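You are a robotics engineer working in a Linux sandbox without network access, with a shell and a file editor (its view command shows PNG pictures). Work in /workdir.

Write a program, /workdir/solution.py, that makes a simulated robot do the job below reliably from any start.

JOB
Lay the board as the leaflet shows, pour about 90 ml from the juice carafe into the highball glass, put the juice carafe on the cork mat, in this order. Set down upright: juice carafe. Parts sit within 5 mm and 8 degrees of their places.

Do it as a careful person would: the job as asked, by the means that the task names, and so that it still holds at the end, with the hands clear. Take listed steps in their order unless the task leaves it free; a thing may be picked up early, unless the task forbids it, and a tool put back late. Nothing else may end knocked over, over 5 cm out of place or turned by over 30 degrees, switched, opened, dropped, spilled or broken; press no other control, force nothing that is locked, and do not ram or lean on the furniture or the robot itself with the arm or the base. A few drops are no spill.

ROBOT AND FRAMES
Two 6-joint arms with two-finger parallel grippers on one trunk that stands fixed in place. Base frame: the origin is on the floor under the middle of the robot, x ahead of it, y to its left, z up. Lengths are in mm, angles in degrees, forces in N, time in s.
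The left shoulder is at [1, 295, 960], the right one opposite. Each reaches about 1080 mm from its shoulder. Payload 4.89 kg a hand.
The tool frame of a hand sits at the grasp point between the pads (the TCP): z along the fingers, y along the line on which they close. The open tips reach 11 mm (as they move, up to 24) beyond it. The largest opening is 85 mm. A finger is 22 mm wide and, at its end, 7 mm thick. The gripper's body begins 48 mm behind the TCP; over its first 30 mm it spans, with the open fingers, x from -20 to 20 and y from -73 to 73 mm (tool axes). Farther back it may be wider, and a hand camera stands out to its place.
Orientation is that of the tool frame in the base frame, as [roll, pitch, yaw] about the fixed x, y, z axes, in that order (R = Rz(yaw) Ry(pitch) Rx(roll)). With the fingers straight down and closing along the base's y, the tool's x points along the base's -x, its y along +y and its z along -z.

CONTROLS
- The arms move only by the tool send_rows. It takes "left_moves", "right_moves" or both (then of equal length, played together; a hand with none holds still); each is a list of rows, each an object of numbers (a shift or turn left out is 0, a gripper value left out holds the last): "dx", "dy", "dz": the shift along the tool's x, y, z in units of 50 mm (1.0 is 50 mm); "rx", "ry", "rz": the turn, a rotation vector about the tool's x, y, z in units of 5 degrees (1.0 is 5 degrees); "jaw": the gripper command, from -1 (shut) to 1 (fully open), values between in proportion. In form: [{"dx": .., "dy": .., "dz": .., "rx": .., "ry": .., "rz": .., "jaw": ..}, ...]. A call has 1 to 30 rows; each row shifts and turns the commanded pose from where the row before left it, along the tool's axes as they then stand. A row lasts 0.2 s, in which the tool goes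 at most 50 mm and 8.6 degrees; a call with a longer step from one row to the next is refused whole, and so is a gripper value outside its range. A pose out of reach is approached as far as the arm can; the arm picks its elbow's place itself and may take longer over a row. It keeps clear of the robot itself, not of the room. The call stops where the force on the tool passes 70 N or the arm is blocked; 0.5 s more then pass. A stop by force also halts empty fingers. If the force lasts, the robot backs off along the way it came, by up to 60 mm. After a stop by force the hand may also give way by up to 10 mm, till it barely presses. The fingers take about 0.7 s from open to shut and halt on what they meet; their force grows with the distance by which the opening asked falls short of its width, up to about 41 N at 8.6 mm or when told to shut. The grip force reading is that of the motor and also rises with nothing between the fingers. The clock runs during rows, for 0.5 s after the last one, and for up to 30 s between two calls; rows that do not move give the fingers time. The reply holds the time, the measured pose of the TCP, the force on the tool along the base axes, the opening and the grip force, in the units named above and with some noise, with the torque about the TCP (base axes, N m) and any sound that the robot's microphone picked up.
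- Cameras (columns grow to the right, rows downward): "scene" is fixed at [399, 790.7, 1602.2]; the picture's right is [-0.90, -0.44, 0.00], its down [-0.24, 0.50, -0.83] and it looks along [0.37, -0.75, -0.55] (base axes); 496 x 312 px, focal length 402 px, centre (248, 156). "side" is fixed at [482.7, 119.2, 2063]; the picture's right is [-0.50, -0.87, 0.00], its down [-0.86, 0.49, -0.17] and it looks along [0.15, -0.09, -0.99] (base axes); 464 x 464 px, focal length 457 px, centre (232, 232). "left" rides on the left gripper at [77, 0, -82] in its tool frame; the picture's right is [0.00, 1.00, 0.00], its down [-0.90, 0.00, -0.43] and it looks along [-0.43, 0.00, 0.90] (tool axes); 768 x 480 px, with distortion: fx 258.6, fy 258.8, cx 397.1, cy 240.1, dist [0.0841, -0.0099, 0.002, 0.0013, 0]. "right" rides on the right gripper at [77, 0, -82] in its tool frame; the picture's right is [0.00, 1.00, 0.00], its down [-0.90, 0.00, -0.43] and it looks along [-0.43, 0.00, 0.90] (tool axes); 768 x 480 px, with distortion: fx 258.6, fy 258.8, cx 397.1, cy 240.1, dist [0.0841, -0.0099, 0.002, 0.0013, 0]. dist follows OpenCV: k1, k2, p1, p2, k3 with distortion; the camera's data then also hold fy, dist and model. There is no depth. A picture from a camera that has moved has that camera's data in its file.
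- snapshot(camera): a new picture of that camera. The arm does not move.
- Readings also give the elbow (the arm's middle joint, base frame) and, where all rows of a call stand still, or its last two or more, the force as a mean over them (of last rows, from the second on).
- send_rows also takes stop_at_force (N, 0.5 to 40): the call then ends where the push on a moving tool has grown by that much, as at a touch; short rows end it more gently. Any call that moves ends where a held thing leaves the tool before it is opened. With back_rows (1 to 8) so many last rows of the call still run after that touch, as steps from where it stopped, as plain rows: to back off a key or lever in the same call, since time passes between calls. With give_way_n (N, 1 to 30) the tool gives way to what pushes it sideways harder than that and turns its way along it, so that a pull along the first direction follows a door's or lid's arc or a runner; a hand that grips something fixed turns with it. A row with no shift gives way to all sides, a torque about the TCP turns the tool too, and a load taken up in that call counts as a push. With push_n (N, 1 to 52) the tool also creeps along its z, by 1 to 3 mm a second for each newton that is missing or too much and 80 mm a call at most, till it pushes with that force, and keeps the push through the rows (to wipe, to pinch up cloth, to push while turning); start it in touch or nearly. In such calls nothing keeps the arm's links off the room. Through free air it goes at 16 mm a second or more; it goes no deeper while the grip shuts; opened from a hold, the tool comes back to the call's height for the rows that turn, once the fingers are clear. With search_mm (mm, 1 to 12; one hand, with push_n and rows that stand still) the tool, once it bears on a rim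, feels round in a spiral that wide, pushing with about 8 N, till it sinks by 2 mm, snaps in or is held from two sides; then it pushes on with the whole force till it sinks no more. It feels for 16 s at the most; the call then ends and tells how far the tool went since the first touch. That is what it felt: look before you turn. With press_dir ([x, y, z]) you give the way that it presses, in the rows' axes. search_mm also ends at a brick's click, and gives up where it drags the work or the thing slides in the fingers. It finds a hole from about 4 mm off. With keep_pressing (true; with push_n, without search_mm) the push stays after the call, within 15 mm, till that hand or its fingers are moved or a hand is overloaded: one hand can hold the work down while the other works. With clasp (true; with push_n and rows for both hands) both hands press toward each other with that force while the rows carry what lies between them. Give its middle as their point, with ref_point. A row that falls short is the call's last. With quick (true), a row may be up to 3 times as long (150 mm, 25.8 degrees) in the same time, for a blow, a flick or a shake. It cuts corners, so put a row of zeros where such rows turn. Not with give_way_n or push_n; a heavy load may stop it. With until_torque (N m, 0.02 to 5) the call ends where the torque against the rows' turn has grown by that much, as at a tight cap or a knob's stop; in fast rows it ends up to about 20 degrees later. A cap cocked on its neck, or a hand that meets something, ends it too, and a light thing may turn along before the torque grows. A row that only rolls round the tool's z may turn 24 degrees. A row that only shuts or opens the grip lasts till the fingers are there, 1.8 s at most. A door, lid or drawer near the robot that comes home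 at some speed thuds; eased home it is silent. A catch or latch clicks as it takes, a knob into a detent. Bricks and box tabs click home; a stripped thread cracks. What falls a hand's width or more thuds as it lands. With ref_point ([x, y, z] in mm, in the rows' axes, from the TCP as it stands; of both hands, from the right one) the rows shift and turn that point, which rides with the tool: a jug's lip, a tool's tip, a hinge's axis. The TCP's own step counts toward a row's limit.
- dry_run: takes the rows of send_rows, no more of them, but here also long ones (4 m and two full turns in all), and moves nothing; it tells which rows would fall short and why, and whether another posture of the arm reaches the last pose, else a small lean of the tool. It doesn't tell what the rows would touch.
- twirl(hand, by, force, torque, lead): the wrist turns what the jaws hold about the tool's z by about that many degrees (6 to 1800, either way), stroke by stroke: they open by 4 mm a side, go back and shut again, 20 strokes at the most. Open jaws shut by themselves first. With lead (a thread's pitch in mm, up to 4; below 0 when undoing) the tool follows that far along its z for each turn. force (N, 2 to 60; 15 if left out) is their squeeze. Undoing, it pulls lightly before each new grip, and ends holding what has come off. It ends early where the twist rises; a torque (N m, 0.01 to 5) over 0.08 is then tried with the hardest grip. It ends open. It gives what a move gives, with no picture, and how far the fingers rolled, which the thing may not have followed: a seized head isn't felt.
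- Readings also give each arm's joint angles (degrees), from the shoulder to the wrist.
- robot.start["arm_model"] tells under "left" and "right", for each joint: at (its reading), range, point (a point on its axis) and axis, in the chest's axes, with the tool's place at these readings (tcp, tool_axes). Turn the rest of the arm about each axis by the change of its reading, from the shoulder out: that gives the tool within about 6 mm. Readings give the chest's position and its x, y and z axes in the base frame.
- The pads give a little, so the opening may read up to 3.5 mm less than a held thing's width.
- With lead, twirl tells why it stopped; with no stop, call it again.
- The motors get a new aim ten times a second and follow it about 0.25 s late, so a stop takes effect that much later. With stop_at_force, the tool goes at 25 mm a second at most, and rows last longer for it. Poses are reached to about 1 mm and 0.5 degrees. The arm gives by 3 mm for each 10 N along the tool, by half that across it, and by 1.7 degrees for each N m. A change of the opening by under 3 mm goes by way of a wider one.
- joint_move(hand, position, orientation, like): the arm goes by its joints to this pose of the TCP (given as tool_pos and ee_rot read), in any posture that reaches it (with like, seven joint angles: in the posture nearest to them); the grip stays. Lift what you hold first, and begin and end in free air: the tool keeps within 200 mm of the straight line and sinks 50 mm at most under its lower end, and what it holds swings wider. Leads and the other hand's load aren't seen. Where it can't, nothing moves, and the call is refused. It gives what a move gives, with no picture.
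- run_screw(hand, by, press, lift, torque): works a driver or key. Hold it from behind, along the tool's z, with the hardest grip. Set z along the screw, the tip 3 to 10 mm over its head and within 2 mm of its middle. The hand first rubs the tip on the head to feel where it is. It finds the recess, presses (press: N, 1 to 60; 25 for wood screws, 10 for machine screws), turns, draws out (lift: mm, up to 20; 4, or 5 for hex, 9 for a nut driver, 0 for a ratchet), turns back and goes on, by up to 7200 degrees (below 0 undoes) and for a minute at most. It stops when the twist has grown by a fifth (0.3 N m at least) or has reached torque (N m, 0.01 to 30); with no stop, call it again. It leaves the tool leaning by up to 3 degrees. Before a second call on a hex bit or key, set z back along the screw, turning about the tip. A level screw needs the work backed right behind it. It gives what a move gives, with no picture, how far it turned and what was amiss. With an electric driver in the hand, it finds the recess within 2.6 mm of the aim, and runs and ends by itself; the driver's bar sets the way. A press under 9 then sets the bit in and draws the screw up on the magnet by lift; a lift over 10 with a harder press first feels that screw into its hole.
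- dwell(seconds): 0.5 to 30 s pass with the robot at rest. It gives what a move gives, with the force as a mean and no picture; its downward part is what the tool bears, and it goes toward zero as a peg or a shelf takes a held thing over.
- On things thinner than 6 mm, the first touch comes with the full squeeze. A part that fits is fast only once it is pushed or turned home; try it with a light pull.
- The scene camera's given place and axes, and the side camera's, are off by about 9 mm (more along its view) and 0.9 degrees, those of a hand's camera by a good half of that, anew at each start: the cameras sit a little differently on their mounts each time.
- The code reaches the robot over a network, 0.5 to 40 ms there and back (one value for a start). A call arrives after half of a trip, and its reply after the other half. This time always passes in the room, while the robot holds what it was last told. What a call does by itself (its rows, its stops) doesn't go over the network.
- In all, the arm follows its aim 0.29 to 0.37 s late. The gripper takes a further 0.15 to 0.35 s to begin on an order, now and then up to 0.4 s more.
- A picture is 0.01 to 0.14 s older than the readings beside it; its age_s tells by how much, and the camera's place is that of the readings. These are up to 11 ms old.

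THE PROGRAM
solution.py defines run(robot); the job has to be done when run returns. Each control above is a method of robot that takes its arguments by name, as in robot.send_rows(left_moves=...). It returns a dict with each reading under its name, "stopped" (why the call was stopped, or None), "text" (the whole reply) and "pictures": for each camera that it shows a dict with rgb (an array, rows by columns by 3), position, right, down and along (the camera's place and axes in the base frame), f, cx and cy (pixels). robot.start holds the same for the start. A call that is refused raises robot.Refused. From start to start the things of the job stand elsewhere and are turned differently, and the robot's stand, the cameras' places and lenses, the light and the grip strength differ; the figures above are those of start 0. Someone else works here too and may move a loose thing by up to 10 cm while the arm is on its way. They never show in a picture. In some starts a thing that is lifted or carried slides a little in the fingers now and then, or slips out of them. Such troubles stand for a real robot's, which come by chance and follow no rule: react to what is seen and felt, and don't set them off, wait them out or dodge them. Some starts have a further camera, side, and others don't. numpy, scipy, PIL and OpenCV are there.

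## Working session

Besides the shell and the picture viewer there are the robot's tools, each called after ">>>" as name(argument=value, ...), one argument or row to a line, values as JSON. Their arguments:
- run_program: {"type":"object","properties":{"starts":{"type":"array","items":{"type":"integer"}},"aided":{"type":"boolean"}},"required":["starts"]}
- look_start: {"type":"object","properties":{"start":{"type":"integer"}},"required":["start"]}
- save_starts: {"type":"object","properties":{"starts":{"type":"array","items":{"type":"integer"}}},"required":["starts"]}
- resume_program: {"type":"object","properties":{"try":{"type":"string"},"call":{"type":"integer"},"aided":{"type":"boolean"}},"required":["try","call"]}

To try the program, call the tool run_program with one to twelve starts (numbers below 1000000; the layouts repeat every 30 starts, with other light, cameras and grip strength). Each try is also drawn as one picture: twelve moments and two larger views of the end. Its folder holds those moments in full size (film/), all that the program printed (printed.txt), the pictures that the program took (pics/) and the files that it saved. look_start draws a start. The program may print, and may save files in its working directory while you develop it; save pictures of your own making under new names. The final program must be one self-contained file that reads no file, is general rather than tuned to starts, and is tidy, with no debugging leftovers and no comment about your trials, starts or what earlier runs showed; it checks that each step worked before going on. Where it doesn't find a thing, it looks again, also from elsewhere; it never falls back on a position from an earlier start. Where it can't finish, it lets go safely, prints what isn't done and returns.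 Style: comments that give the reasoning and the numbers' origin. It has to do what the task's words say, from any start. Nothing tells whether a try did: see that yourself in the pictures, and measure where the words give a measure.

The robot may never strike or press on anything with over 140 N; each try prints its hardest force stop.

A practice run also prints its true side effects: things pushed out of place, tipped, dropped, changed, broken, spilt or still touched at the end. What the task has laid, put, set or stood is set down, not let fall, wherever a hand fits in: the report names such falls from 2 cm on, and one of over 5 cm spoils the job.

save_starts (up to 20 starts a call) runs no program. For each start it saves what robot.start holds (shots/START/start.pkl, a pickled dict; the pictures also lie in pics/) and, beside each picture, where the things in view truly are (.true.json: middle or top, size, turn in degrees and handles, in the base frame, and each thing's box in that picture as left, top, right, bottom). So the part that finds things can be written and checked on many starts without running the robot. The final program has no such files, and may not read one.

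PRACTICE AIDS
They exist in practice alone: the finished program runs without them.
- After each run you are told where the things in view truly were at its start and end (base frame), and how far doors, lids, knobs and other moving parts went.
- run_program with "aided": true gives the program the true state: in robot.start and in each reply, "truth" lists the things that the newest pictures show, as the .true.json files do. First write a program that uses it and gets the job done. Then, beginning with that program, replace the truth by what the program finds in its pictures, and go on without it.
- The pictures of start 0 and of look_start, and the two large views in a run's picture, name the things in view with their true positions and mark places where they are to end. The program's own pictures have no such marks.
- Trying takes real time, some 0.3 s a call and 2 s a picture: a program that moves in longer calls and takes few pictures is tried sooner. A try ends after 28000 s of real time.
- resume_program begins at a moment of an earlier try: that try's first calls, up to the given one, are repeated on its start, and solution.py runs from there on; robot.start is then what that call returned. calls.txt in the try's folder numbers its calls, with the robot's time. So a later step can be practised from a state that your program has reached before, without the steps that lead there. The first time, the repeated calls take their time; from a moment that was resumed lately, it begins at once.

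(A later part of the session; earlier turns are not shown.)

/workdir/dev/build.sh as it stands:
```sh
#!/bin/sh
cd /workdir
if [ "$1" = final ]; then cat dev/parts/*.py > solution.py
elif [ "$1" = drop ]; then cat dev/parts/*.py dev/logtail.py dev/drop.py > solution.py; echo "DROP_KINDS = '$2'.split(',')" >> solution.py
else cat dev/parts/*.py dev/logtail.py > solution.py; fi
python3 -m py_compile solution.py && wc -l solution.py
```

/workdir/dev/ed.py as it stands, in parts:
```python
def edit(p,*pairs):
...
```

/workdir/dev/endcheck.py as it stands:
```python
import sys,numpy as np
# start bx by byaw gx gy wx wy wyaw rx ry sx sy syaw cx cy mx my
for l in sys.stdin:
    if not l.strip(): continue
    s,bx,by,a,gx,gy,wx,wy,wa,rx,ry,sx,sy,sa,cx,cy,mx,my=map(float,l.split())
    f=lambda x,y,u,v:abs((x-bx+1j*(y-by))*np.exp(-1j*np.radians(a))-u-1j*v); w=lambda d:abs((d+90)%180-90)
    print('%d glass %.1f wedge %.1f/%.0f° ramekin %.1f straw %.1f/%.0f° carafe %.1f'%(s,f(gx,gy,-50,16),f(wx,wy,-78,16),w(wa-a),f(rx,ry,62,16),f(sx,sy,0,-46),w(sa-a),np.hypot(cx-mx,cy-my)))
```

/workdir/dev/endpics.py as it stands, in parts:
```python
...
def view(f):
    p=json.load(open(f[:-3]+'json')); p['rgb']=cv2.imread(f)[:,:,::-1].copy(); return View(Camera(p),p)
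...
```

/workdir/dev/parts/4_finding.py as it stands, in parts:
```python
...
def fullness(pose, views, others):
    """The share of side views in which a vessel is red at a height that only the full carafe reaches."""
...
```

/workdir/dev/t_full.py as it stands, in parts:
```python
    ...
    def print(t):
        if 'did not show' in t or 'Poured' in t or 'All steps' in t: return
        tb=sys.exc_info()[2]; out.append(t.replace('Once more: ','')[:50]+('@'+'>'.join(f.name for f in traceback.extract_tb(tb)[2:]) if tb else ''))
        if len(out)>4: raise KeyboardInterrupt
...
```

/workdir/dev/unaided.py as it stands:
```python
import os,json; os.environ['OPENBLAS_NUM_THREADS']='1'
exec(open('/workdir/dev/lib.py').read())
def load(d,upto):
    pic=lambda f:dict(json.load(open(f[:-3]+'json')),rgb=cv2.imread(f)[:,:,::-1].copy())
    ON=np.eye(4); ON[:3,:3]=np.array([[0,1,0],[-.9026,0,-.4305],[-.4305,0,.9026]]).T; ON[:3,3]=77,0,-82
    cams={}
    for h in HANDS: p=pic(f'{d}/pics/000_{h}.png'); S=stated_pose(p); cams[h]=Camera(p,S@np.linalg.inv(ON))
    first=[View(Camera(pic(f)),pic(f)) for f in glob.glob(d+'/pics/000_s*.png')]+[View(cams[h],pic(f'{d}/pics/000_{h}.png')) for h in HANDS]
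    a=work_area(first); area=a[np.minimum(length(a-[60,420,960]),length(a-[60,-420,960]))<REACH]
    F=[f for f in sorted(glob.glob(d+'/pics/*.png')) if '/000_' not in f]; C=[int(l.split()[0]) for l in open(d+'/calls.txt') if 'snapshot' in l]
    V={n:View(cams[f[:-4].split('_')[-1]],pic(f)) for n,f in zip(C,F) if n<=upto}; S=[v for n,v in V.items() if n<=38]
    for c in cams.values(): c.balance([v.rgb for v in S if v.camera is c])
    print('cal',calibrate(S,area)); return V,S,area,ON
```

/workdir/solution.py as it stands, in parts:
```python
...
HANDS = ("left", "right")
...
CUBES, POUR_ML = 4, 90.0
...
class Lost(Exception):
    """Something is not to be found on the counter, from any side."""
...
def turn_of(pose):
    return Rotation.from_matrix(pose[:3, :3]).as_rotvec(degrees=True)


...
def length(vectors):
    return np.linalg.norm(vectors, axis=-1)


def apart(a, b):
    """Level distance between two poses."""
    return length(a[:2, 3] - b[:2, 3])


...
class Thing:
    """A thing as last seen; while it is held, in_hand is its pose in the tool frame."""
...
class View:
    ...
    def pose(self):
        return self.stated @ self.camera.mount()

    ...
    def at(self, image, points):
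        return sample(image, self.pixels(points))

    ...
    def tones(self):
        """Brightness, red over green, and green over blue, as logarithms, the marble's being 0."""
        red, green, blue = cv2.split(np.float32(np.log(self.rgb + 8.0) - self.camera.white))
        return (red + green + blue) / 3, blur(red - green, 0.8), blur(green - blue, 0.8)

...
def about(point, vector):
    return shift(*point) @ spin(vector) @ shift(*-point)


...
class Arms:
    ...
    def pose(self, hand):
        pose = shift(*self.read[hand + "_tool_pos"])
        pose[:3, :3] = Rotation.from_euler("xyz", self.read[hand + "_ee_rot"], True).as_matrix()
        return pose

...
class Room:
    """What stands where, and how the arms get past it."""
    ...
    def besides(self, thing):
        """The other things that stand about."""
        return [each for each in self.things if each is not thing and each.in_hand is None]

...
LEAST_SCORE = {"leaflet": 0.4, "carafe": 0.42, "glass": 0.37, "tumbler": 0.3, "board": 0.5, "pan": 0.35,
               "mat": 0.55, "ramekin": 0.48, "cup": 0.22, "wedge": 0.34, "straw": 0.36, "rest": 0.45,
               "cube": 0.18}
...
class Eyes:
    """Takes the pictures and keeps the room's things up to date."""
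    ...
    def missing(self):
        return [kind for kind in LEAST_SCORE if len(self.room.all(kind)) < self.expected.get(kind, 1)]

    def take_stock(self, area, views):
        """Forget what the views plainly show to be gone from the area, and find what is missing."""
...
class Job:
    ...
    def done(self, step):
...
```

View /workdir/v/show.png

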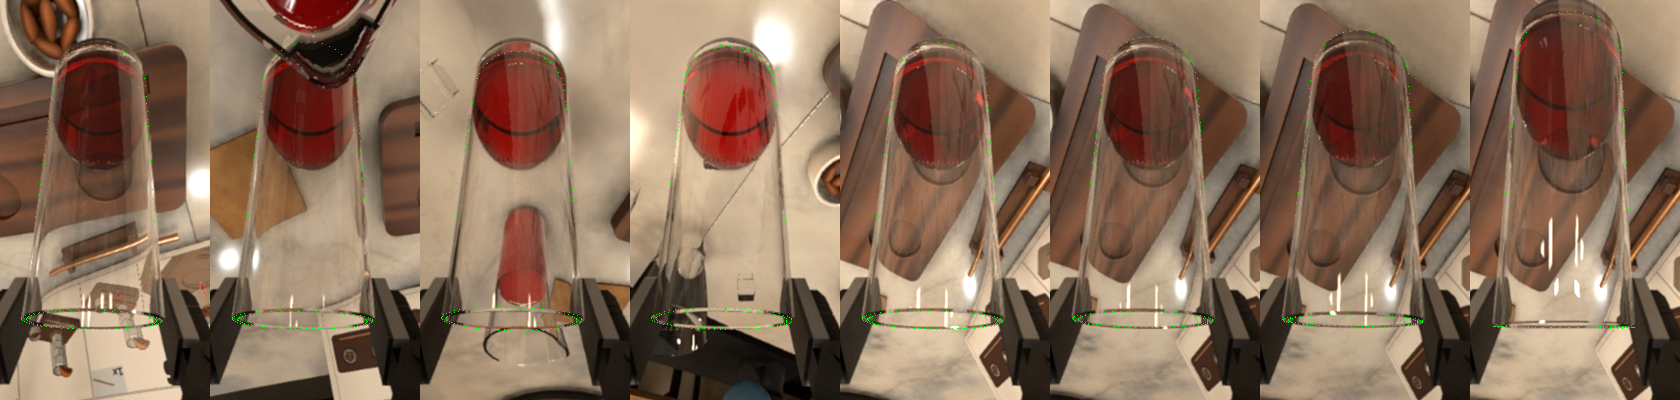

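```bash
cd /workdir; python3 - <<'E'
import sys; sys.path.insert(0,'dev'); from ed import edit
edit('4',('''        red, count = red + weights @ (view.at(view.tones[1] - view.tones[2], points) > 0.2), count + weights.sum()
''','''        red += weights @ (view.at(view.tones[1] - view.tones[2], points) > 0.2)
        count += weights.sum()
'''),
('''    Each may slide along its axis, and the ramekin may sit off the pads' middle. The carafe swings
    about''','''    Each may slide along its axis, and the ramekin may sit off the pads' middle. A tall one swings
    about'''),
('''        if kind == "carafe":
            return about(pivot''','''        if kind in TALL:
            return about(pivot'''),
('''SEE_THROUGH = {''','''TALL = {"carafe": 2.8, "glass": 5.0}        # the least swing in the fingers that a picture can tell
SEE_THROUGH = {'''))
edit('6',('''if thing.kind == "carafe" else (0,)''','''if thing.kind in TALL else (0,)'''),
('''            if thing.kind == "carafe" and length(turn_of(slip)) < 2.8:      # within the fit's own error
''','''            if length(turn_of(slip)) < TALL.get(thing.kind, 0.0):
'''),
('''                if new and sighting.score > LEAST_SCORE[kind] and kind in self.missing():
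                    self.room.things.append(Thing(kind, sighting.pose))
''','''                wanted = new and sighting.score > LEAST_SCORE[kind] and kind in self.missing()
                if wanted and not self.mistaken(kind, sighting.pose, views):
                    self.room.things.append(Thing(kind, sighting.pose))

    def mistaken(self, kind, pose, views):
        """The rims of glass and carafe are alike; till the glass is filled, their contents tell them apart."""
        if kind not in TALL or not set(TALL) <= set(self.missing()) or self.expected["cube"] == 0:
            return False
        return (fullness(pose, views, self.room.besides(None)) > 0.5) != (kind == "carafe")
'''))
edit('8',('''        print(f"Poured {self.poured:.0f} ml.")
''','''        print(f"Poured {self.poured:.0f} ml.")
        if self.extra_tilt > 7 and not self.done("juice"):
            raise Lost("four pours, each steeper than the last, did not give enough")
'''))
E
dev/build.sh final; awk 'length>112' solution.py; cat > /tmp/only.py <<'E'
_rec=records
records=lambda k,p:[(f,I[:2]) for f,I in _rec(k,p)]
E
timeout 170 python3 dev/t_inhand3.py glass 0 /tmp/only.py | cut -c1-130
```

```text
2271 solution.py
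glass 164 unseen 0 moved>4 3 false swings 0 t 1.3
 err [0.33 0.38 0.66 1.12 2.04 2.64 3.52] 
 score [0.38 0.44 0.48 0.57 0.66 0.69 0.73] 
 margin [0.03 0.07 0.1  0.15 0.2  0.22 0.24] 
 false [0.2  0.21 0.22 0.25 0.28 0.31 0.38] 
 gain unmoved [-0.01 -0.   -0.    0.    0.01  0.02  0.03] 
 gain moved [0.15 0.16 0.2  0.41 0.44 0.44 0.44]
021_start266 78 glass carry ok1 moved 3.3 err 3.5 swing 0.0 fine 0.49 true 0.38 false 0.25 gain -0.01
```

```bash
cd /workdir; cp solution.py dev/final_v6.py; rm -rf dev/parts_v6; cp -r dev/parts dev/parts_v6; cat > /tmp/c.py <<'E'
exec(open('/workdir/dev/unaided.py').read())
V,S,area,ON=load('runs/052_start405',38)
E=Eyes.__new__(Eyes); E.room=Room.__new__(Room); E.room.things=[]; E.room.held={h:None for h in HANDS}; E.expected={'cube':CUBES}
for k in list(LEAST_SCORE)[4:]: del LEAST_SCORE[k]
E.take_stock(area,S); print([(t.kind,t.pose[:2,3]) for t in E.room.things])
E
timeout 60 python3 /tmp/c.py; grep -n "class Lost" -A2 solution.py
```

```text
cal 0.22739912899882855
[('leaflet', array([942.4 , -13.15])), ('carafe', array([ 944.39, -320.06])), ('glass', array([ 544.5 , -354.65])), ('tumbler', array([509.35,  12.25]))]
59:class Lost(Exception):
60-    """Something is not to be found on the counter, from any side."""
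61-
```

>>> run_program(
  starts=[410,411,412,413,414,415,416,417,435,437],
)

```text
start 410: the program ran to its end; ended at 558 s after 278 calls; force stops 0; side effects: none; picture: runs/053_start410/film.png
truly, at the start (base frame, mm): serving board middle [722.0, 35.0, 956.0], turned 15.0 degrees; highball glass middle [487.0, -307.0, 1017.0], turned -52.0 degrees; large ice cube middle [590.0, 218.0, 959.0], turned 4.0 degrees; large ice cube middle [666.0, 185.0, 959.0], turned -63.0 degrees; large ice cube middle [745.0, 177.0, 959.0], turned 145.0 degrees; large ice cube middle [910.0, 304.0, 959.0], turned -117.0 degrees; notched orange wedge middle [827.0, 190.0, 983.0], turned -97.0 degrees; almond ramekin middle [630.0, -122.0, 962.0], turned 150.0 degrees; copper straw middle [889.0, -9.0, 965.0], turned -94.0 degrees; juice carafe middle [533.0, -160.0, 1018.0], turned 114.0 degrees; cork mat top [720.0, -260.0, 950.0], turned -90.0 degrees; rocks glass middle [510.0, 110.0, 1002.0], turned -79.0 degrees
truly, at the end (base frame, mm): serving board middle [722.0, 35.0, 956.0], turned 15.0 degrees; highball glass middle [669.0, 38.0, 1032.0], turned -67.0 degrees; large ice cube middle [665.0, 34.0, 986.0], turned -28.0 degrees; large ice cube middle [672.0, 42.0, 1014.0], turned -89.0 degrees; large ice cube middle [673.0, 33.0, 1042.0], turned 119.0 degrees; large ice cube middle [676.0, 37.0, 1070.0], turned 180.0 degrees; notched orange wedge middle [642.0, 31.0, 1103.0], turned -164.0 degrees; almond ramekin middle [778.0, 67.0, 977.0], turned 120.0 degrees; copper straw middle [734.0, -9.0, 964.0], turned -165.0 degrees; juice carafe middle [719.0, -260.0, 1023.0], turned 163.0 degrees; cork mat top [720.0, -260.0, 950.0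], turned -90.0 degrees
Poured 93 ml.
All steps are done.

start 411: the program ran to its end; ended at 642 s after 309 calls; force stops 0; side effects: none; picture: runs/053_start411/film.png
truly, at the start (base frame, mm): serving board middle [718.0, -23.0, 956.0], turned -85.0 degrees; highball glass middle [582.0, -361.0, 1017.0], turned 130.0 degrees; large ice cube middle [822.0, 306.0, 963.0], turned 37.0 degrees; large ice cube middle [922.0, 179.0, 959.0], turned 0.0 degrees; large ice cube middle [1033.0, 250.0, 959.0], turned -27.0 degrees; large ice cube middle [648.0, 166.0, 959.0], turned 152.0 degrees; notched orange wedge middle [845.0, 92.0, 983.0], turned 127.0 degrees; almond ramekin middle [549.0, -221.0, 962.0], turned 53.0 degrees; copper straw middle [833.0, -108.0, 965.0], turned -83.0 degrees; juice carafe middle [697.0, -254.0, 1018.0], turned 21.0 degrees; cork mat top [720.0, -360.0, 950.0], turned -90.0 degrees; rocks glass middle [510.0, 10.0, 1002.0], turned -79.0 degrees
truly, at the end (base frame, mm): serving board middle [718.0, -23.0, 956.0], turned -85.0 degrees; highball glass middle [729.0, 29.0, 1032.0], turned 134.0 degrees; large ice cube middle [734.0, 31.0, 1014.0], turned -11.0 degrees; large ice cube middle [723.0, 28.0, 1042.0], turned -26.0 degrees; large ice cube middle [731.0, 28.0, 1070.0], turned -86.0 degrees; large ice cube middle [725.0, 32.0, 986.0], turned 154.0 degrees; notched orange wedge middle [726.0, 56.0, 1103.0], turned 93.0 degrees; almond ramekin middle [739.0, -83.0, 977.0], turned 58.0 degrees; copper straw middle [673.0, -28.0, 964.0], turned -85.0 degrees; juice carafe middle [719.0, -362.0, 1023.0], turned -178.0 degrees; cork mat top [720.0, -360.0, 950.0], turned -90.0 degrees
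Poured 95 ml.
All steps are done.

start 412: the program ran to its end; ended at 612 s after 306 calls; force stops 0; side effects: none; picture: runs/053_start412/film.png
truly, at the start (base frame, mm): serving board middle [751.0, -262.0, 956.0], turned -77.0 degrees; highball glass middle [537.0, -401.0, 1017.0], turned 66.0 degrees; large ice cube middle [678.0, -76.0, 959.0], turned -5.0 degrees; large ice cube middle [725.0, 22.0, 959.0], turned 33.0 degrees; large ice cube middle [620.0, -60.0, 959.0], turned -88.0 degrees; large ice cube middle [880.0, 9.0, 959.0], turned -84.0 degrees; notched orange wedge middle [805.0, -84.0, 983.0], turned -92.0 degrees; almond ramekin middle [897.0, -480.0, 962.0], turned 156.0 degrees; copper straw middle [874.0, -141.0, 965.0], turned -88.0 degrees; juice carafe middle [555.0, -298.0, 1018.0], turned -16.0 degrees; cork mat top [720.0, -460.0, 950.0], turned -90.0 degrees; rocks glass middle [510.0, -90.0, 1002.0], turned -79.0 degrees
truly, at the end (base frame, mm): serving board middle [751.0, -262.0, 956.0], turned -77.0 degrees; highball glass middle [755.0, -209.0, 1032.0], turned 19.0 degrees; large ice cube middle [752.0, -208.0, 1014.0], turned -31.0 degrees; large ice cube middle [756.0, -208.0, 1042.0], turned -2.0 degrees; large ice cube middle [755.0, -210.0, 986.0], turned -121.0 degrees; large ice cube middle [758.0, -209.0, 1070.0], turned -122.0 degrees; notched orange wedge middle [749.0, -182.0, 1103.0], turned 103.0 degrees; almond ramekin middle [781.0, -319.0, 977.0], turned 139.0 degrees; copper straw middle [707.0, -273.0, 964.0], turned -76.0 degrees; juice carafe middle [720.0, -460.0, 1023.0], turned 150.0 degrees; cork mat top [720.0, -460.0, 950.0], turned -90.0 degrees
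Once more: the glass did not show where it had been.
Poured 89 ml.
Once more: the carafe did not show where it had been.
All steps are done.

start 413: the program ran to its end; ended at 653 s after 322 calls; force stops 0; side effects: none; picture: runs/053_start413/film.png
truly, at the start (base frame, mm): serving board middle [730.0, 4.0, 956.0], turned 66.0 degrees; highball glass middle [511.0, -278.0, 1017.0], turned -169.0 degrees; large ice cube middle [908.0, 360.0, 959.0], turned 32.0 degrees; large ice cube middle [666.0, 197.0, 959.0], turned -159.0 degrees; large ice cube middle [884.0, 232.0, 959.0], turned 140.0 degrees; large ice cube middle [594.0, 223.0, 959.0], turned 34.0 degrees; notched orange wedge middle [719.0, 219.0, 951.0], turned 78.0 degrees; almond ramekin middle [511.0, -188.0, 962.0], turned 161.0 degrees; copper straw middle [905.0, -59.0, 965.0], turned -88.0 degrees; juice carafe middle [892.0, -264.0, 1018.0], turned 90.0 degrees; cork mat top [720.0, -260.0, 950.0], turned -90.0 degrees; rocks glass middle [510.0, 110.0, 1002.0], turned -79.0 degrees
truly, at the end (base frame, mm): serving board middle [730.0, 4.0, 956.0], turned 66.0 degrees; highball glass middle [694.0, -37.0, 1032.0], turned -133.0 degrees; large ice cube middle [696.0, -38.0, 1070.0], turned -39.0 degrees; large ice cube middle [689.0, -36.0, 1014.0], turned -173.0 degrees; large ice cube middle [695.0, -37.0, 1042.0], turned 94.0 degrees; large ice cube middle [693.0, -38.0, 986.0], turned -8.0 degrees; notched orange wedge middle [682.0, -62.0, 1103.0], turned -114.0 degrees; almond ramekin middle [741.0, 67.0, 977.0], turned 167.0 degrees; copper straw middle [772.0, -16.0, 964.0], turned -114.0 degrees; juice carafe middle [720.0, -259.0, 1023.0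], turned -19.0 degrees; cork mat top [720.0, -260.0, 950.0], turned -90.0 degrees
Poured 88 ml.
Once more: the carafe did not show where it had been.
All steps are done.

start 414: the program ran to its end; ended at 689 s after 322 calls; force stops 0; side effects: none; picture: runs/053_start414/film.png
truly, at the start (base frame, mm): serving board middle [703.0, 94.0, 956.0], turned -96.0 degrees; highball glass middle [472.0, -249.0, 1017.0], turned 6.0 degrees; large ice cube middle [773.0, 347.0, 963.0], turned -154.0 degrees; large ice cube middle [529.0, 291.0, 959.0], turned 92.0 degrees; large ice cube middle [713.0, 372.0, 959.0], turned -163.0 degrees; large ice cube middle [819.0, 245.0, 959.0], turned -69.0 degrees; notched orange wedge middle [851.0, 161.0, 951.0], turned -52.0 degrees; almond ramekin middle [636.0, -136.0, 962.0], turned -66.0 degrees; copper straw middle [839.0, -94.0, 965.0], turned -81.0 degrees; juice carafe middle [583.0, -285.0, 1018.0], turned -176.0 degrees; cork mat top [720.0, -260.0, 950.0], turned -90.0 degrees; rocks glass middle [510.0, 110.0, 1002.0], turned -79.0 degrees
truly, at the end (base frame, mm): serving board middle [703.0, 94.0, 956.0], turned -96.0 degrees; highball glass middle [725.0, 142.0, 1032.0], turned -63.0 degrees; large ice cube middle [723.0, 142.0, 1070.0], turned -111.0 degrees; large ice cube middle [728.0, 140.0, 986.0], turned 54.0 degrees; large ice cube middle [721.0, 140.0, 1014.0], turned 158.0 degrees; large ice cube middle [729.0, 142.0, 1042.0], turned -98.0 degrees; notched orange wedge middle [728.0, 169.0, 1103.0], turned -97.0 degrees; almond ramekin middle [713.0, 30.0, 977.0], turned -88.0 degrees; copper straw middle [657.0, 98.0, 964.0], turned -97.0 degrees; juice carafe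 middle [719.0, -261.0, 1023.0], turned 166.0 degrees; cork mat top [720.0, -260.0, 950.0], turned -90.0 degrees
Once more: the glass did not show where it had been.
Poured 86 ml.
Once more: the carafe did not show where it had been.
All steps are done.

start 415: the program ran to its end; ended at 616 s after 305 calls; force stops 0; side effects: none; picture: runs/053_start415/film.png
truly, at the start (base frame, mm): serving board middle [752.0, -79.0, 956.0], turned -86.0 degrees; highball glass middle [520.0, -283.0, 1017.0], turned 123.0 degrees; large ice cube middle [697.0, 217.0, 963.0], turned -79.0 degrees; large ice cube middle [734.0, 87.0, 959.0], turned -49.0 degrees; large ice cube middle [631.0, -1.0, 959.0], turned 28.0 degrees; large ice cube middle [881.0, 227.0, 959.0], turned 77.0 degrees; notched orange wedge middle [881.0, 140.0, 983.0], turned -120.0 degrees; almond ramekin middle [610.0, -264.0, 962.0], turned -9.0 degrees; copper straw middle [886.0, -187.0, 965.0], turned -106.0 degrees; juice carafe middle [777.0, -261.0, 1018.0], turned -85.0 degrees; cork mat top [720.0, -360.0, 950.0], turned -90.0 degrees; rocks glass middle [510.0, 10.0, 1002.0], turned -79.0 degrees
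truly, at the end (base frame, mm): serving board middle [752.0, -79.0, 956.0], turned -86.0 degrees; highball glass middle [764.0, -28.0, 1032.0], turned 142.0 degrees; large ice cube middle [760.0, -25.0, 1014.0], turned -117.0 degrees; large ice cube middle [763.0, -26.0, 1042.0], turned -56.0 degrees; large ice cube middle [766.0, -29.0, 986.0], turned -26.0 degrees; large ice cube middle [766.0, -30.0, 1070.0], turned 34.0 degrees; notched orange wedge middle [764.0, 0.0, 1103.0], turned 94.0 degrees; almond ramekin middle [773.0, -140.0, 977.0], turned -20.0 degrees; copper straw middle [707.0, -84.0, 964.0], turned -85.0 degrees; juice carafe middle [717.0, -361.0, 1023.0], turned 150.0 degrees; cork mat top [720.0, -360.0, 950.0], turned -90.0 degrees
Poured 95 ml.
Once more: the carafe did not show where it had been.
All steps are done.

start 416: the program ran to its end; ended at 700 s after 347 calls; force stops 0; side effects: none; picture: runs/053_start416/film.png
truly, at the start (base frame, mm): serving board middle [773.0, 125.0, 956.0], turned -91.0 degrees; highball glass middle [597.0, -180.0, 1017.0], turned 115.0 degrees; large ice cube middle [749.0, 293.0, 959.0], turned 90.0 degrees; large ice cube middle [687.0, 303.0, 959.0], turned -157.0 degrees; large ice cube middle [595.0, 214.0, 959.0], turned -180.0 degrees; large ice cube middle [917.0, 380.0, 959.0], turned 110.0 degrees; notched orange wedge middle [844.0, 264.0, 960.0], turned 150.0 degrees; almond ramekin middle [481.0, 45.0, 962.0], turned 0.0 degrees; copper straw middle [907.0, 86.0, 965.0], turned -89.0 degrees; juice carafe middle [567.0, 106.0, 1018.0], turned 92.0 degrees; cork mat top [720.0, -160.0, 950.0], turned -90.0 degrees; rocks glass middle [510.0, 210.0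, 1002.0], turned -79.0 degrees
truly, at the end (base frame, mm): serving board middle [773.0, 125.0, 956.0], turned -91.0 degrees; highball glass middle [791.0, 177.0, 1032.0], turned 158.0 degrees; large ice cube middle [790.0, 175.0, 1042.0], turned 102.0 degrees; large ice cube middle [789.0, 177.0, 1014.0], turned -150.0 degrees; large ice cube middle [791.0, 175.0, 986.0], turned -91.0 degrees; large ice cube middle [787.0, 177.0, 1070.0], turned 120.0 degrees; notched orange wedge middle [791.0, 204.0, 1103.0], turned 88.0 degrees; almond ramekin middle [787.0, 63.0, 977.0], turned -34.0 degrees; copper straw middle [726.0, 126.0, 964.0], turned 89.0 degrees; juice carafe middle [719.0, -160.0, 1023.0], turned 90.0 degrees; cork mat top [720.0, -160.0, 950.0], turned -90.0 degrees; rocks glass middle [510.0, 210.0, 1002.0], turned -79.0 degrees
Once more: the cube did not show where it had been.
Once more: the straw did not show where it had been.
Poured 89 ml.
Once more: the mat did not show where it had been.
Once more: the carafe did not show where it had been.
All steps are done.

start 417: the program ran to its end; ended at 588 s after 299 calls; force stops 0; side effects: none; picture: runs/053_start417/film.png
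truly, at the start (base frame, mm): serving board middle [715.0, -200.0, 956.0], turned 93.0 degrees; highball glass middle [467.0, -370.0, 1017.0], turned 79.0 degrees; large ice cube middle [786.0, 248.0, 963.0], turned -163.0 degrees; large ice cube middle [657.0, 0.0, 959.0], turned 61.0 degrees; large ice cube middle [792.0, -21.0, 959.0], turned 75.0 degrees; large ice cube middle [906.0, 219.0, 959.0], turned 160.0 degrees; notched orange wedge middle [862.0, 49.0, 951.0], turned 61.0 degrees; almond ramekin middle [579.0, -322.0, 962.0], turned -96.0 degrees; copper straw middle [860.0, -232.0, 965.0], turned -117.0 degrees; juice carafe middle [747.0, -512.0, 1018.0], turned 17.0 degrees; cork mat top [720.0, -410.0, 950.0], turned -90.0 degrees; rocks glass middle [510.0, -40.0, 1002.0], turned -79.0 degrees
truly, at the end (base frame, mm): serving board middle [715.0, -200.0, 956.0], turned 93.0 degrees; highball glass middle [702.0, -253.0, 1032.0], turned 82.0 degrees; large ice cube middle [702.0, -253.0, 1042.0], turned -131.0 degrees; large ice cube middle [696.0, -255.0, 986.0], turned 21.0 degrees; large ice cube middle [707.0, -252.0, 1014.0], turned 33.0 degrees; large ice cube middle [702.0, -250.0, 1070.0], turned 139.0 degrees; notched orange wedge middle [703.0, -279.0, 1103.0], turned 93.0 degrees; almond ramekin middle [695.0, -139.0, 977.0], turned -108.0 degrees; copper straw middle [761.0, -198.0, 964.0], turned 93.0 degrees; juice carafe middle [719.0, -410.0, 1023.0], turned 79.0 degrees; cork mat top [720.0, -410.0, 950.0], turned -90.0 degrees
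Poured 90 ml.
Once more: the carafe did not show where it had been.
All steps are done.

start 435: the program ran to its end; ended at 569 s after 291 calls; force stops 0; side effects: none; picture: runs/053_start435/film.png
truly, at the start (base frame, mm): serving board middle [723.0, -119.0, 956.0], turned -55.0 degrees; highball glass middle [544.0, -356.0, 1017.0], turned 164.0 degrees; large ice cube middle [590.0, 245.0, 959.0], turned 113.0 degrees; large ice cube middle [652.0, 112.0, 959.0], turned 157.0 degrees; large ice cube middle [720.0, 104.0, 959.0], turned -152.0 degrees; large ice cube middle [614.0, 177.0, 959.0], turned -109.0 degrees; notched orange wedge middle [795.0, 61.0, 983.0], turned -85.0 degrees; almond ramekin middle [526.0, -138.0, 962.0], turned -139.0 degrees; copper straw middle [890.0, -38.0, 965.0], turned -103.0 degrees; juice carafe middle [946.0, -322.0, 1018.0], turned -175.0 degrees; cork mat top [720.0, -360.0, 950.0], turned -90.0 degrees; rocks glass middle [510.0, 10.0, 1002.0], turned -79.0 degrees
truly, at the end (base frame, mm): serving board middle [723.0, -119.0, 956.0], turned -55.0 degrees; highball glass middle [708.0, -68.0, 1032.0], turned 108.0 degrees; large ice cube middle [707.0, -70.0, 986.0], turned 65.0 degrees; large ice cube middle [704.0, -72.0, 1042.0], turned 139.0 degrees; large ice cube middle [708.0, -67.0, 1070.0], turned -146.0 degrees; large ice cube middle [710.0, -67.0, 1014.0], turned -128.0 degrees; notched orange wedge middle [693.0, -46.0, 1103.0], turned 123.0 degrees; almond ramekin middle [772.0, -162.0, 977.0], turned -179.0 degrees; copper straw middle [685.0, -147.0, 964.0], turned -55.0 degrees; juice carafe middle [720.0, -361.0, 1023.0], turned -170.0 degrees; cork mat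 top [720.0, -360.0, 950.0], turned -90.0 degrees
Once more: the glass did not show where it had been.
Poured 89 ml.
All steps are done.

start 437: the program ran to its end; ended at 601 s after 300 calls; force stops 0; side effects: none; picture: runs/053_start437/film.png
truly, at the start (base frame, mm): serving board middle [770.0, -6.0, 956.0], turned -97.0 degrees; highball glass middle [523.0, -218.0, 1017.0], turned 3.0 degrees; large ice cube middle [768.0, 183.0, 959.0], turned 168.0 degrees; large ice cube middle [515.0, 3.0, 959.0], turned -141.0 degrees; large ice cube middle [644.0, 146.0, 959.0], turned -56.0 degrees; large ice cube middle [550.0, 198.0, 959.0], turned 9.0 degrees; notched orange wedge middle [872.0, 213.0, 983.0], turned -89.0 degrees; almond ramekin middle [638.0, 13.0, 962.0], turned 89.0 degrees; copper straw middle [899.0, -7.0, 965.0], turned -92.0 degrees; juice carafe middle [603.0, -129.0, 1018.0], turned 81.0 degrees; cork mat top [720.0, -260.0, 950.0], turned -90.0 degrees; rocks glass middle [510.0, 110.0, 1002.0], turned -79.0 degrees
truly, at the end (base frame, mm): serving board middle [770.0, -6.0, 956.0], turned -97.0 degrees; highball glass middle [791.0, 42.0, 1032.0], turned 56.0 degrees; large ice cube middle [789.0, 44.0, 1070.0], turned 142.0 degrees; large ice cube middle [793.0, 43.0, 986.0], turned -172.0 degrees; large ice cube middle [789.0, 41.0, 1042.0], turned -38.0 degrees; large ice cube middle [789.0, 44.0, 1014.0], turned 52.0 degrees; notched orange wedge middle [795.0, 69.0, 1103.0], turned -97.0 degrees; almond ramekin middle [777.0, -69.0, 977.0], turned 66.0 degrees; copper straw middle [724.0, 0.0, 964.0], turned -97.0 degrees; juice carafe middle [718.0, -260.0, 1023.0], turned 88.0 degrees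; cork mat top [720.0, -260.0, 950.0], turned -90.0 degrees
Once more: the cube did not show where it had been.
Poured 88 ml.
Once more: the carafe did not show where it had been.
All steps are done.
```

```bash
cd /workdir && cmp solution.py dev/final_v6.py && echo same && echo "410 722 35 15 669 38 642 31 -164 778 67 734 -9 -165 719 -260 720 -260 | 411 718 -23 -85 729 29 726 56 93 739 -83 673 -28 -85 719 -362 720 -360 | 412 751 -262 -77 755 -209 749 -182 103 781 -319 707 -273 -76 720 -460 720 -460 | 413 730 4 66 694 -37 682 -62 -114 741 67 772 -16 -114 720 -259 720 -260 | 414 703 94 -96 725 142 728 169 -97 713 30 657 98 -97 719 -261 720 -260 | 415 752 -79 -86 764 -28 764 0 94 773 -140 707 -84 -85 717 -361 720 -360 | 416 773 125 -91 791 177 791 204 88 787 63 726 126 89 719 -160 720 -160 | 417 715 -200 93 702 -253 703 -279 93 695 -139 761 -198 93 719 -410 720 -410 | 435 723 -119 -55 708 -68 693 -46 123 772 -162 685 -147 -55 720 -361 720 -360 | 437 770 -6 -97 791 42 795 69 -97 777 -69 724 0 -97 718 -260 720 -260" | tr '|' '\n' | timeout 60 python3 dev/endcheck.py; cat dev/endpics.py | head -50; wc -l solution.py; grep -nE "open\(|imwrite|truth|pickle|np\.save|np\.load" solution.py
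```

```text
same
410 glass 0.7 wedge 0.9/1° ramekin 0.6 straw 0.4/0° carafe 1.0
411 glass 1.0 wedge 1.1/2° ramekin 0.5 straw 1.3/0° carafe 2.2
412 glass 0.8 wedge 0.4/0° ramekin 0.5 straw 1.0/1° carafe 0.0
413 glass 2.1 wedge 2.1/0° ramekin 0.4 straw 1.3/0° carafe 1.0
414 glass 0.9 wedge 1.3/1° ramekin 0.9 straw 0.8/1° carafe 1.4
415 glass 0.5 wedge 1.5/0° ramekin 0.8 straw 2.0/1° carafe 3.2
416 glass 2.6 wedge 1.4/1° ramekin 1.0 straw 1.0/0° carafe 1.0
417 glass 2.3 wedge 0.3/0° ramekin 0.8 straw 0.4/0° carafe 1.0
435 glass 1.0 wedge 1.6/2° ramekin 1.4 straw 1.6/0° carafe 1.0
437 glass 1.0 wedge 0.6/0° ramekin 1.4 straw 0.5/0° carafe 2.0
exec(open('/workdir/dev/lib.py').read())
import json
# stdin: start gx gy cx cy ; for each try the glass before and after the pour, with height marks on the near wall (40,50 .. 110 mm)
def view(f):
    p=json.load(open(f[:-3]+'json')); p['rgb']=cv2.imread(f)[:,:,::-1].copy(); return View(Camera(p),p)
def tile(v,kind,xyz,marks,text):
    P=fit(kind,placed(*xyz),[v],(),(1.,.3)).pose if kind=='glass' else placed(*xyz); c=P[:3,3]+70*UP
    d=(c-v.eye())/length(c-v.eye()); r=np.cross(d,UP); r/=length(r); u=np.cross(r,d)
    X,Y=np.meshgrid(np.linspace(-48,48,150),np.linspace(88,-72,250))
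    im=v.at(np.uint8(np.clip(bgr(v)/np.exp(v.camera.white[::-1])*215,0,255)),c+X[...,None]*r+Y[...,None]*u).copy()
    n=-d*[1,1,0]/length(d[:2])
    for z in marks:
        for a in range(-60,61,12):
            q=P[:3,3]+27.3*(cos(a)*n+sin(a)*r)+z*UP-v.eye(); q=v.eye()+q*length(c-v.eye())/(q@d)-c
            cv2.circle(im,(int(round((q@r+48)/96*149)),int(round((88-q@u)/160*249))),1,(0,255,0),-1)
    cv2.putText(im,text,(3,14),0,.5,(255,0,0),2); return im
ims=[]
for l in sys.stdin:
    s,gx,gy=map(int,l.split()[:3]); F=sorted(glob.glob(rundir(s)+'/pics/*.png'))
    g=np.array([gx,gy,960.]); V=[view(f) for f in F[-3:]]
    v=max(V,key=lambda v:length((v.eye()-g)[:2])/(v.eye()[2]-1060))
    ims.append(tile(v,'glass',g,(88,98,108),str(s)))
while len(ims)%5: ims.append(0*ims[0])
cv2.imwrite('/workdir/v/show.png',cv2.resize(np.vstack([np.hstack(ims[i:i+5]) for i in range(0,len(ims),5)]),None,fx=1.6,fy=1.6,interpolation=cv2.INTER_CUBIC))
2271 solution.py
```

```bash
cd /workdir && echo "410 722 35|411 718 -23|412 751 -262|413 730 4|414 703 94|415 752 -79|416 773 125|417 715 -200|435 723 -119|437 770 -6" | tr '|' '\n' | timeout 200 python3 dev/endpics.py; ls -la v/show.png
```

```text
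-rw-r--r-- 1 agent agent 1339264 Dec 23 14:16 v/show.png
```

View /workdir/v/show.png

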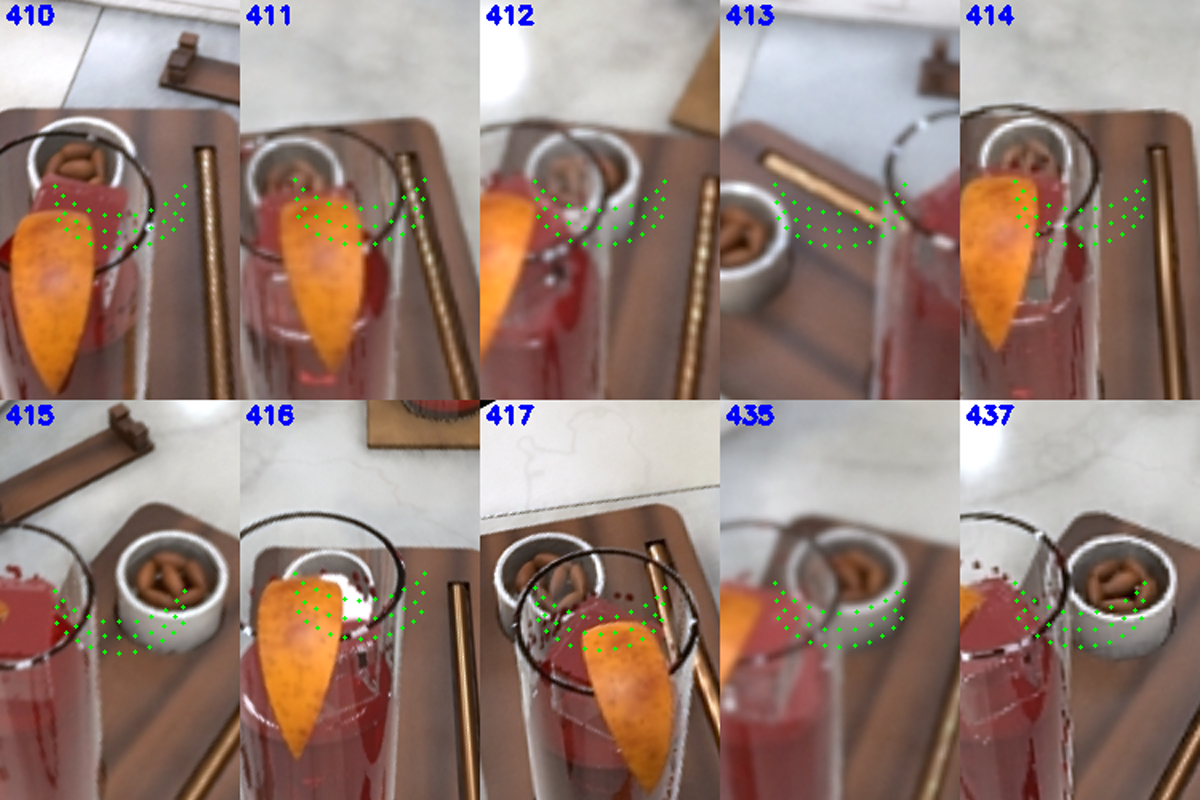

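```bash
cd /workdir && head -12 dev/endcheck.py; echo "410 669 38|411 729 29|412 755 -209|413 694 -37|414 725 142|415 764 -28|416 791 177|417 702 -253|435 708 -68|437 791 42" | tr '|' '\n' | timeout 200 python3 dev/endpics.py
```

```text
import sys,numpy as np
# start bx by byaw gx gy wx wy wyaw rx ry sx sy syaw cx cy mx my
for l in sys.stdin:
    if not l.strip(): continue
    s,bx,by,a,gx,gy,wx,wy,wa,rx,ry,sx,sy,sa,cx,cy,mx,my=map(float,l.split())
    f=lambda x,y,u,v:abs((x-bx+1j*(y-by))*np.exp(-1j*np.radians(a))-u-1j*v); w=lambda d:abs((d+90)%180-90)
    print('%d glass %.1f wedge %.1f/%.0f° ramekin %.1f straw %.1f/%.0f° carafe %.1f'%(s,f(gx,gy,-50,16),f(wx,wy,-78,16),w(wa-a),f(rx,ry,62,16),f(sx,sy,0,-46),w(sa-a),np.hypot(cx-mx,cy-my)))
```

View /workdir/v/show.png

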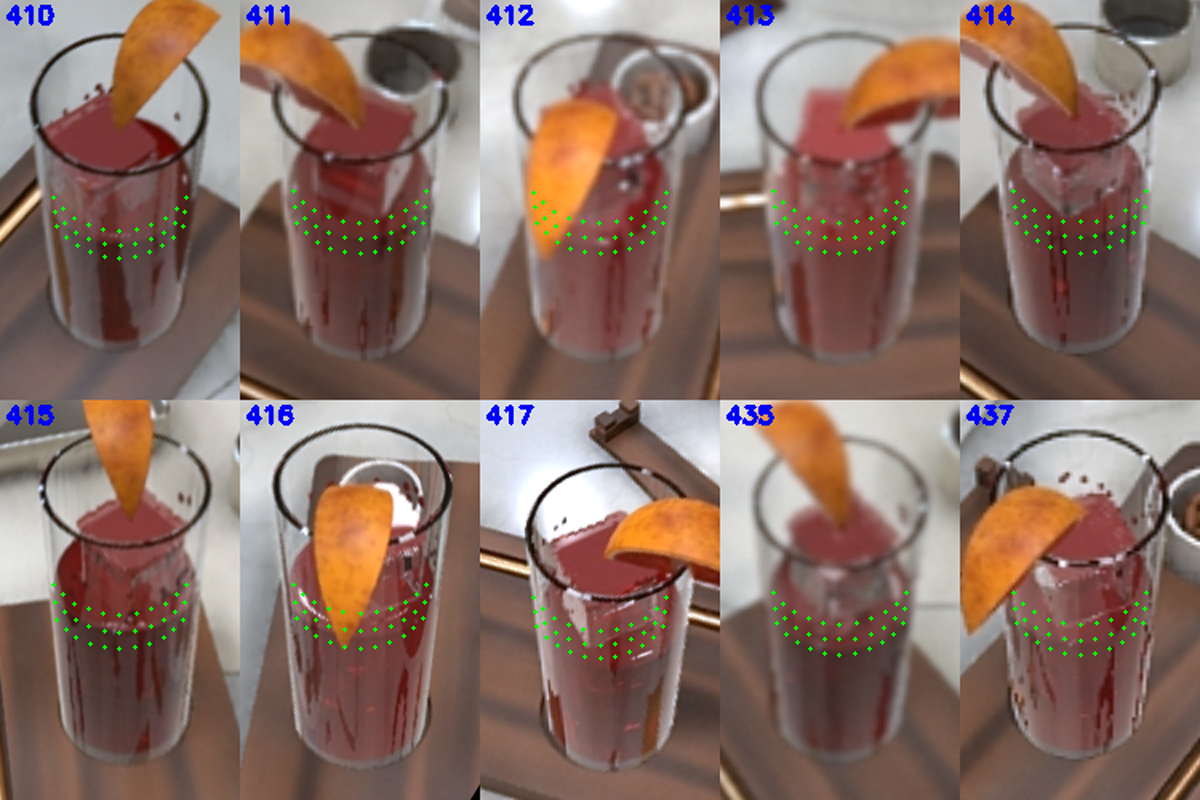

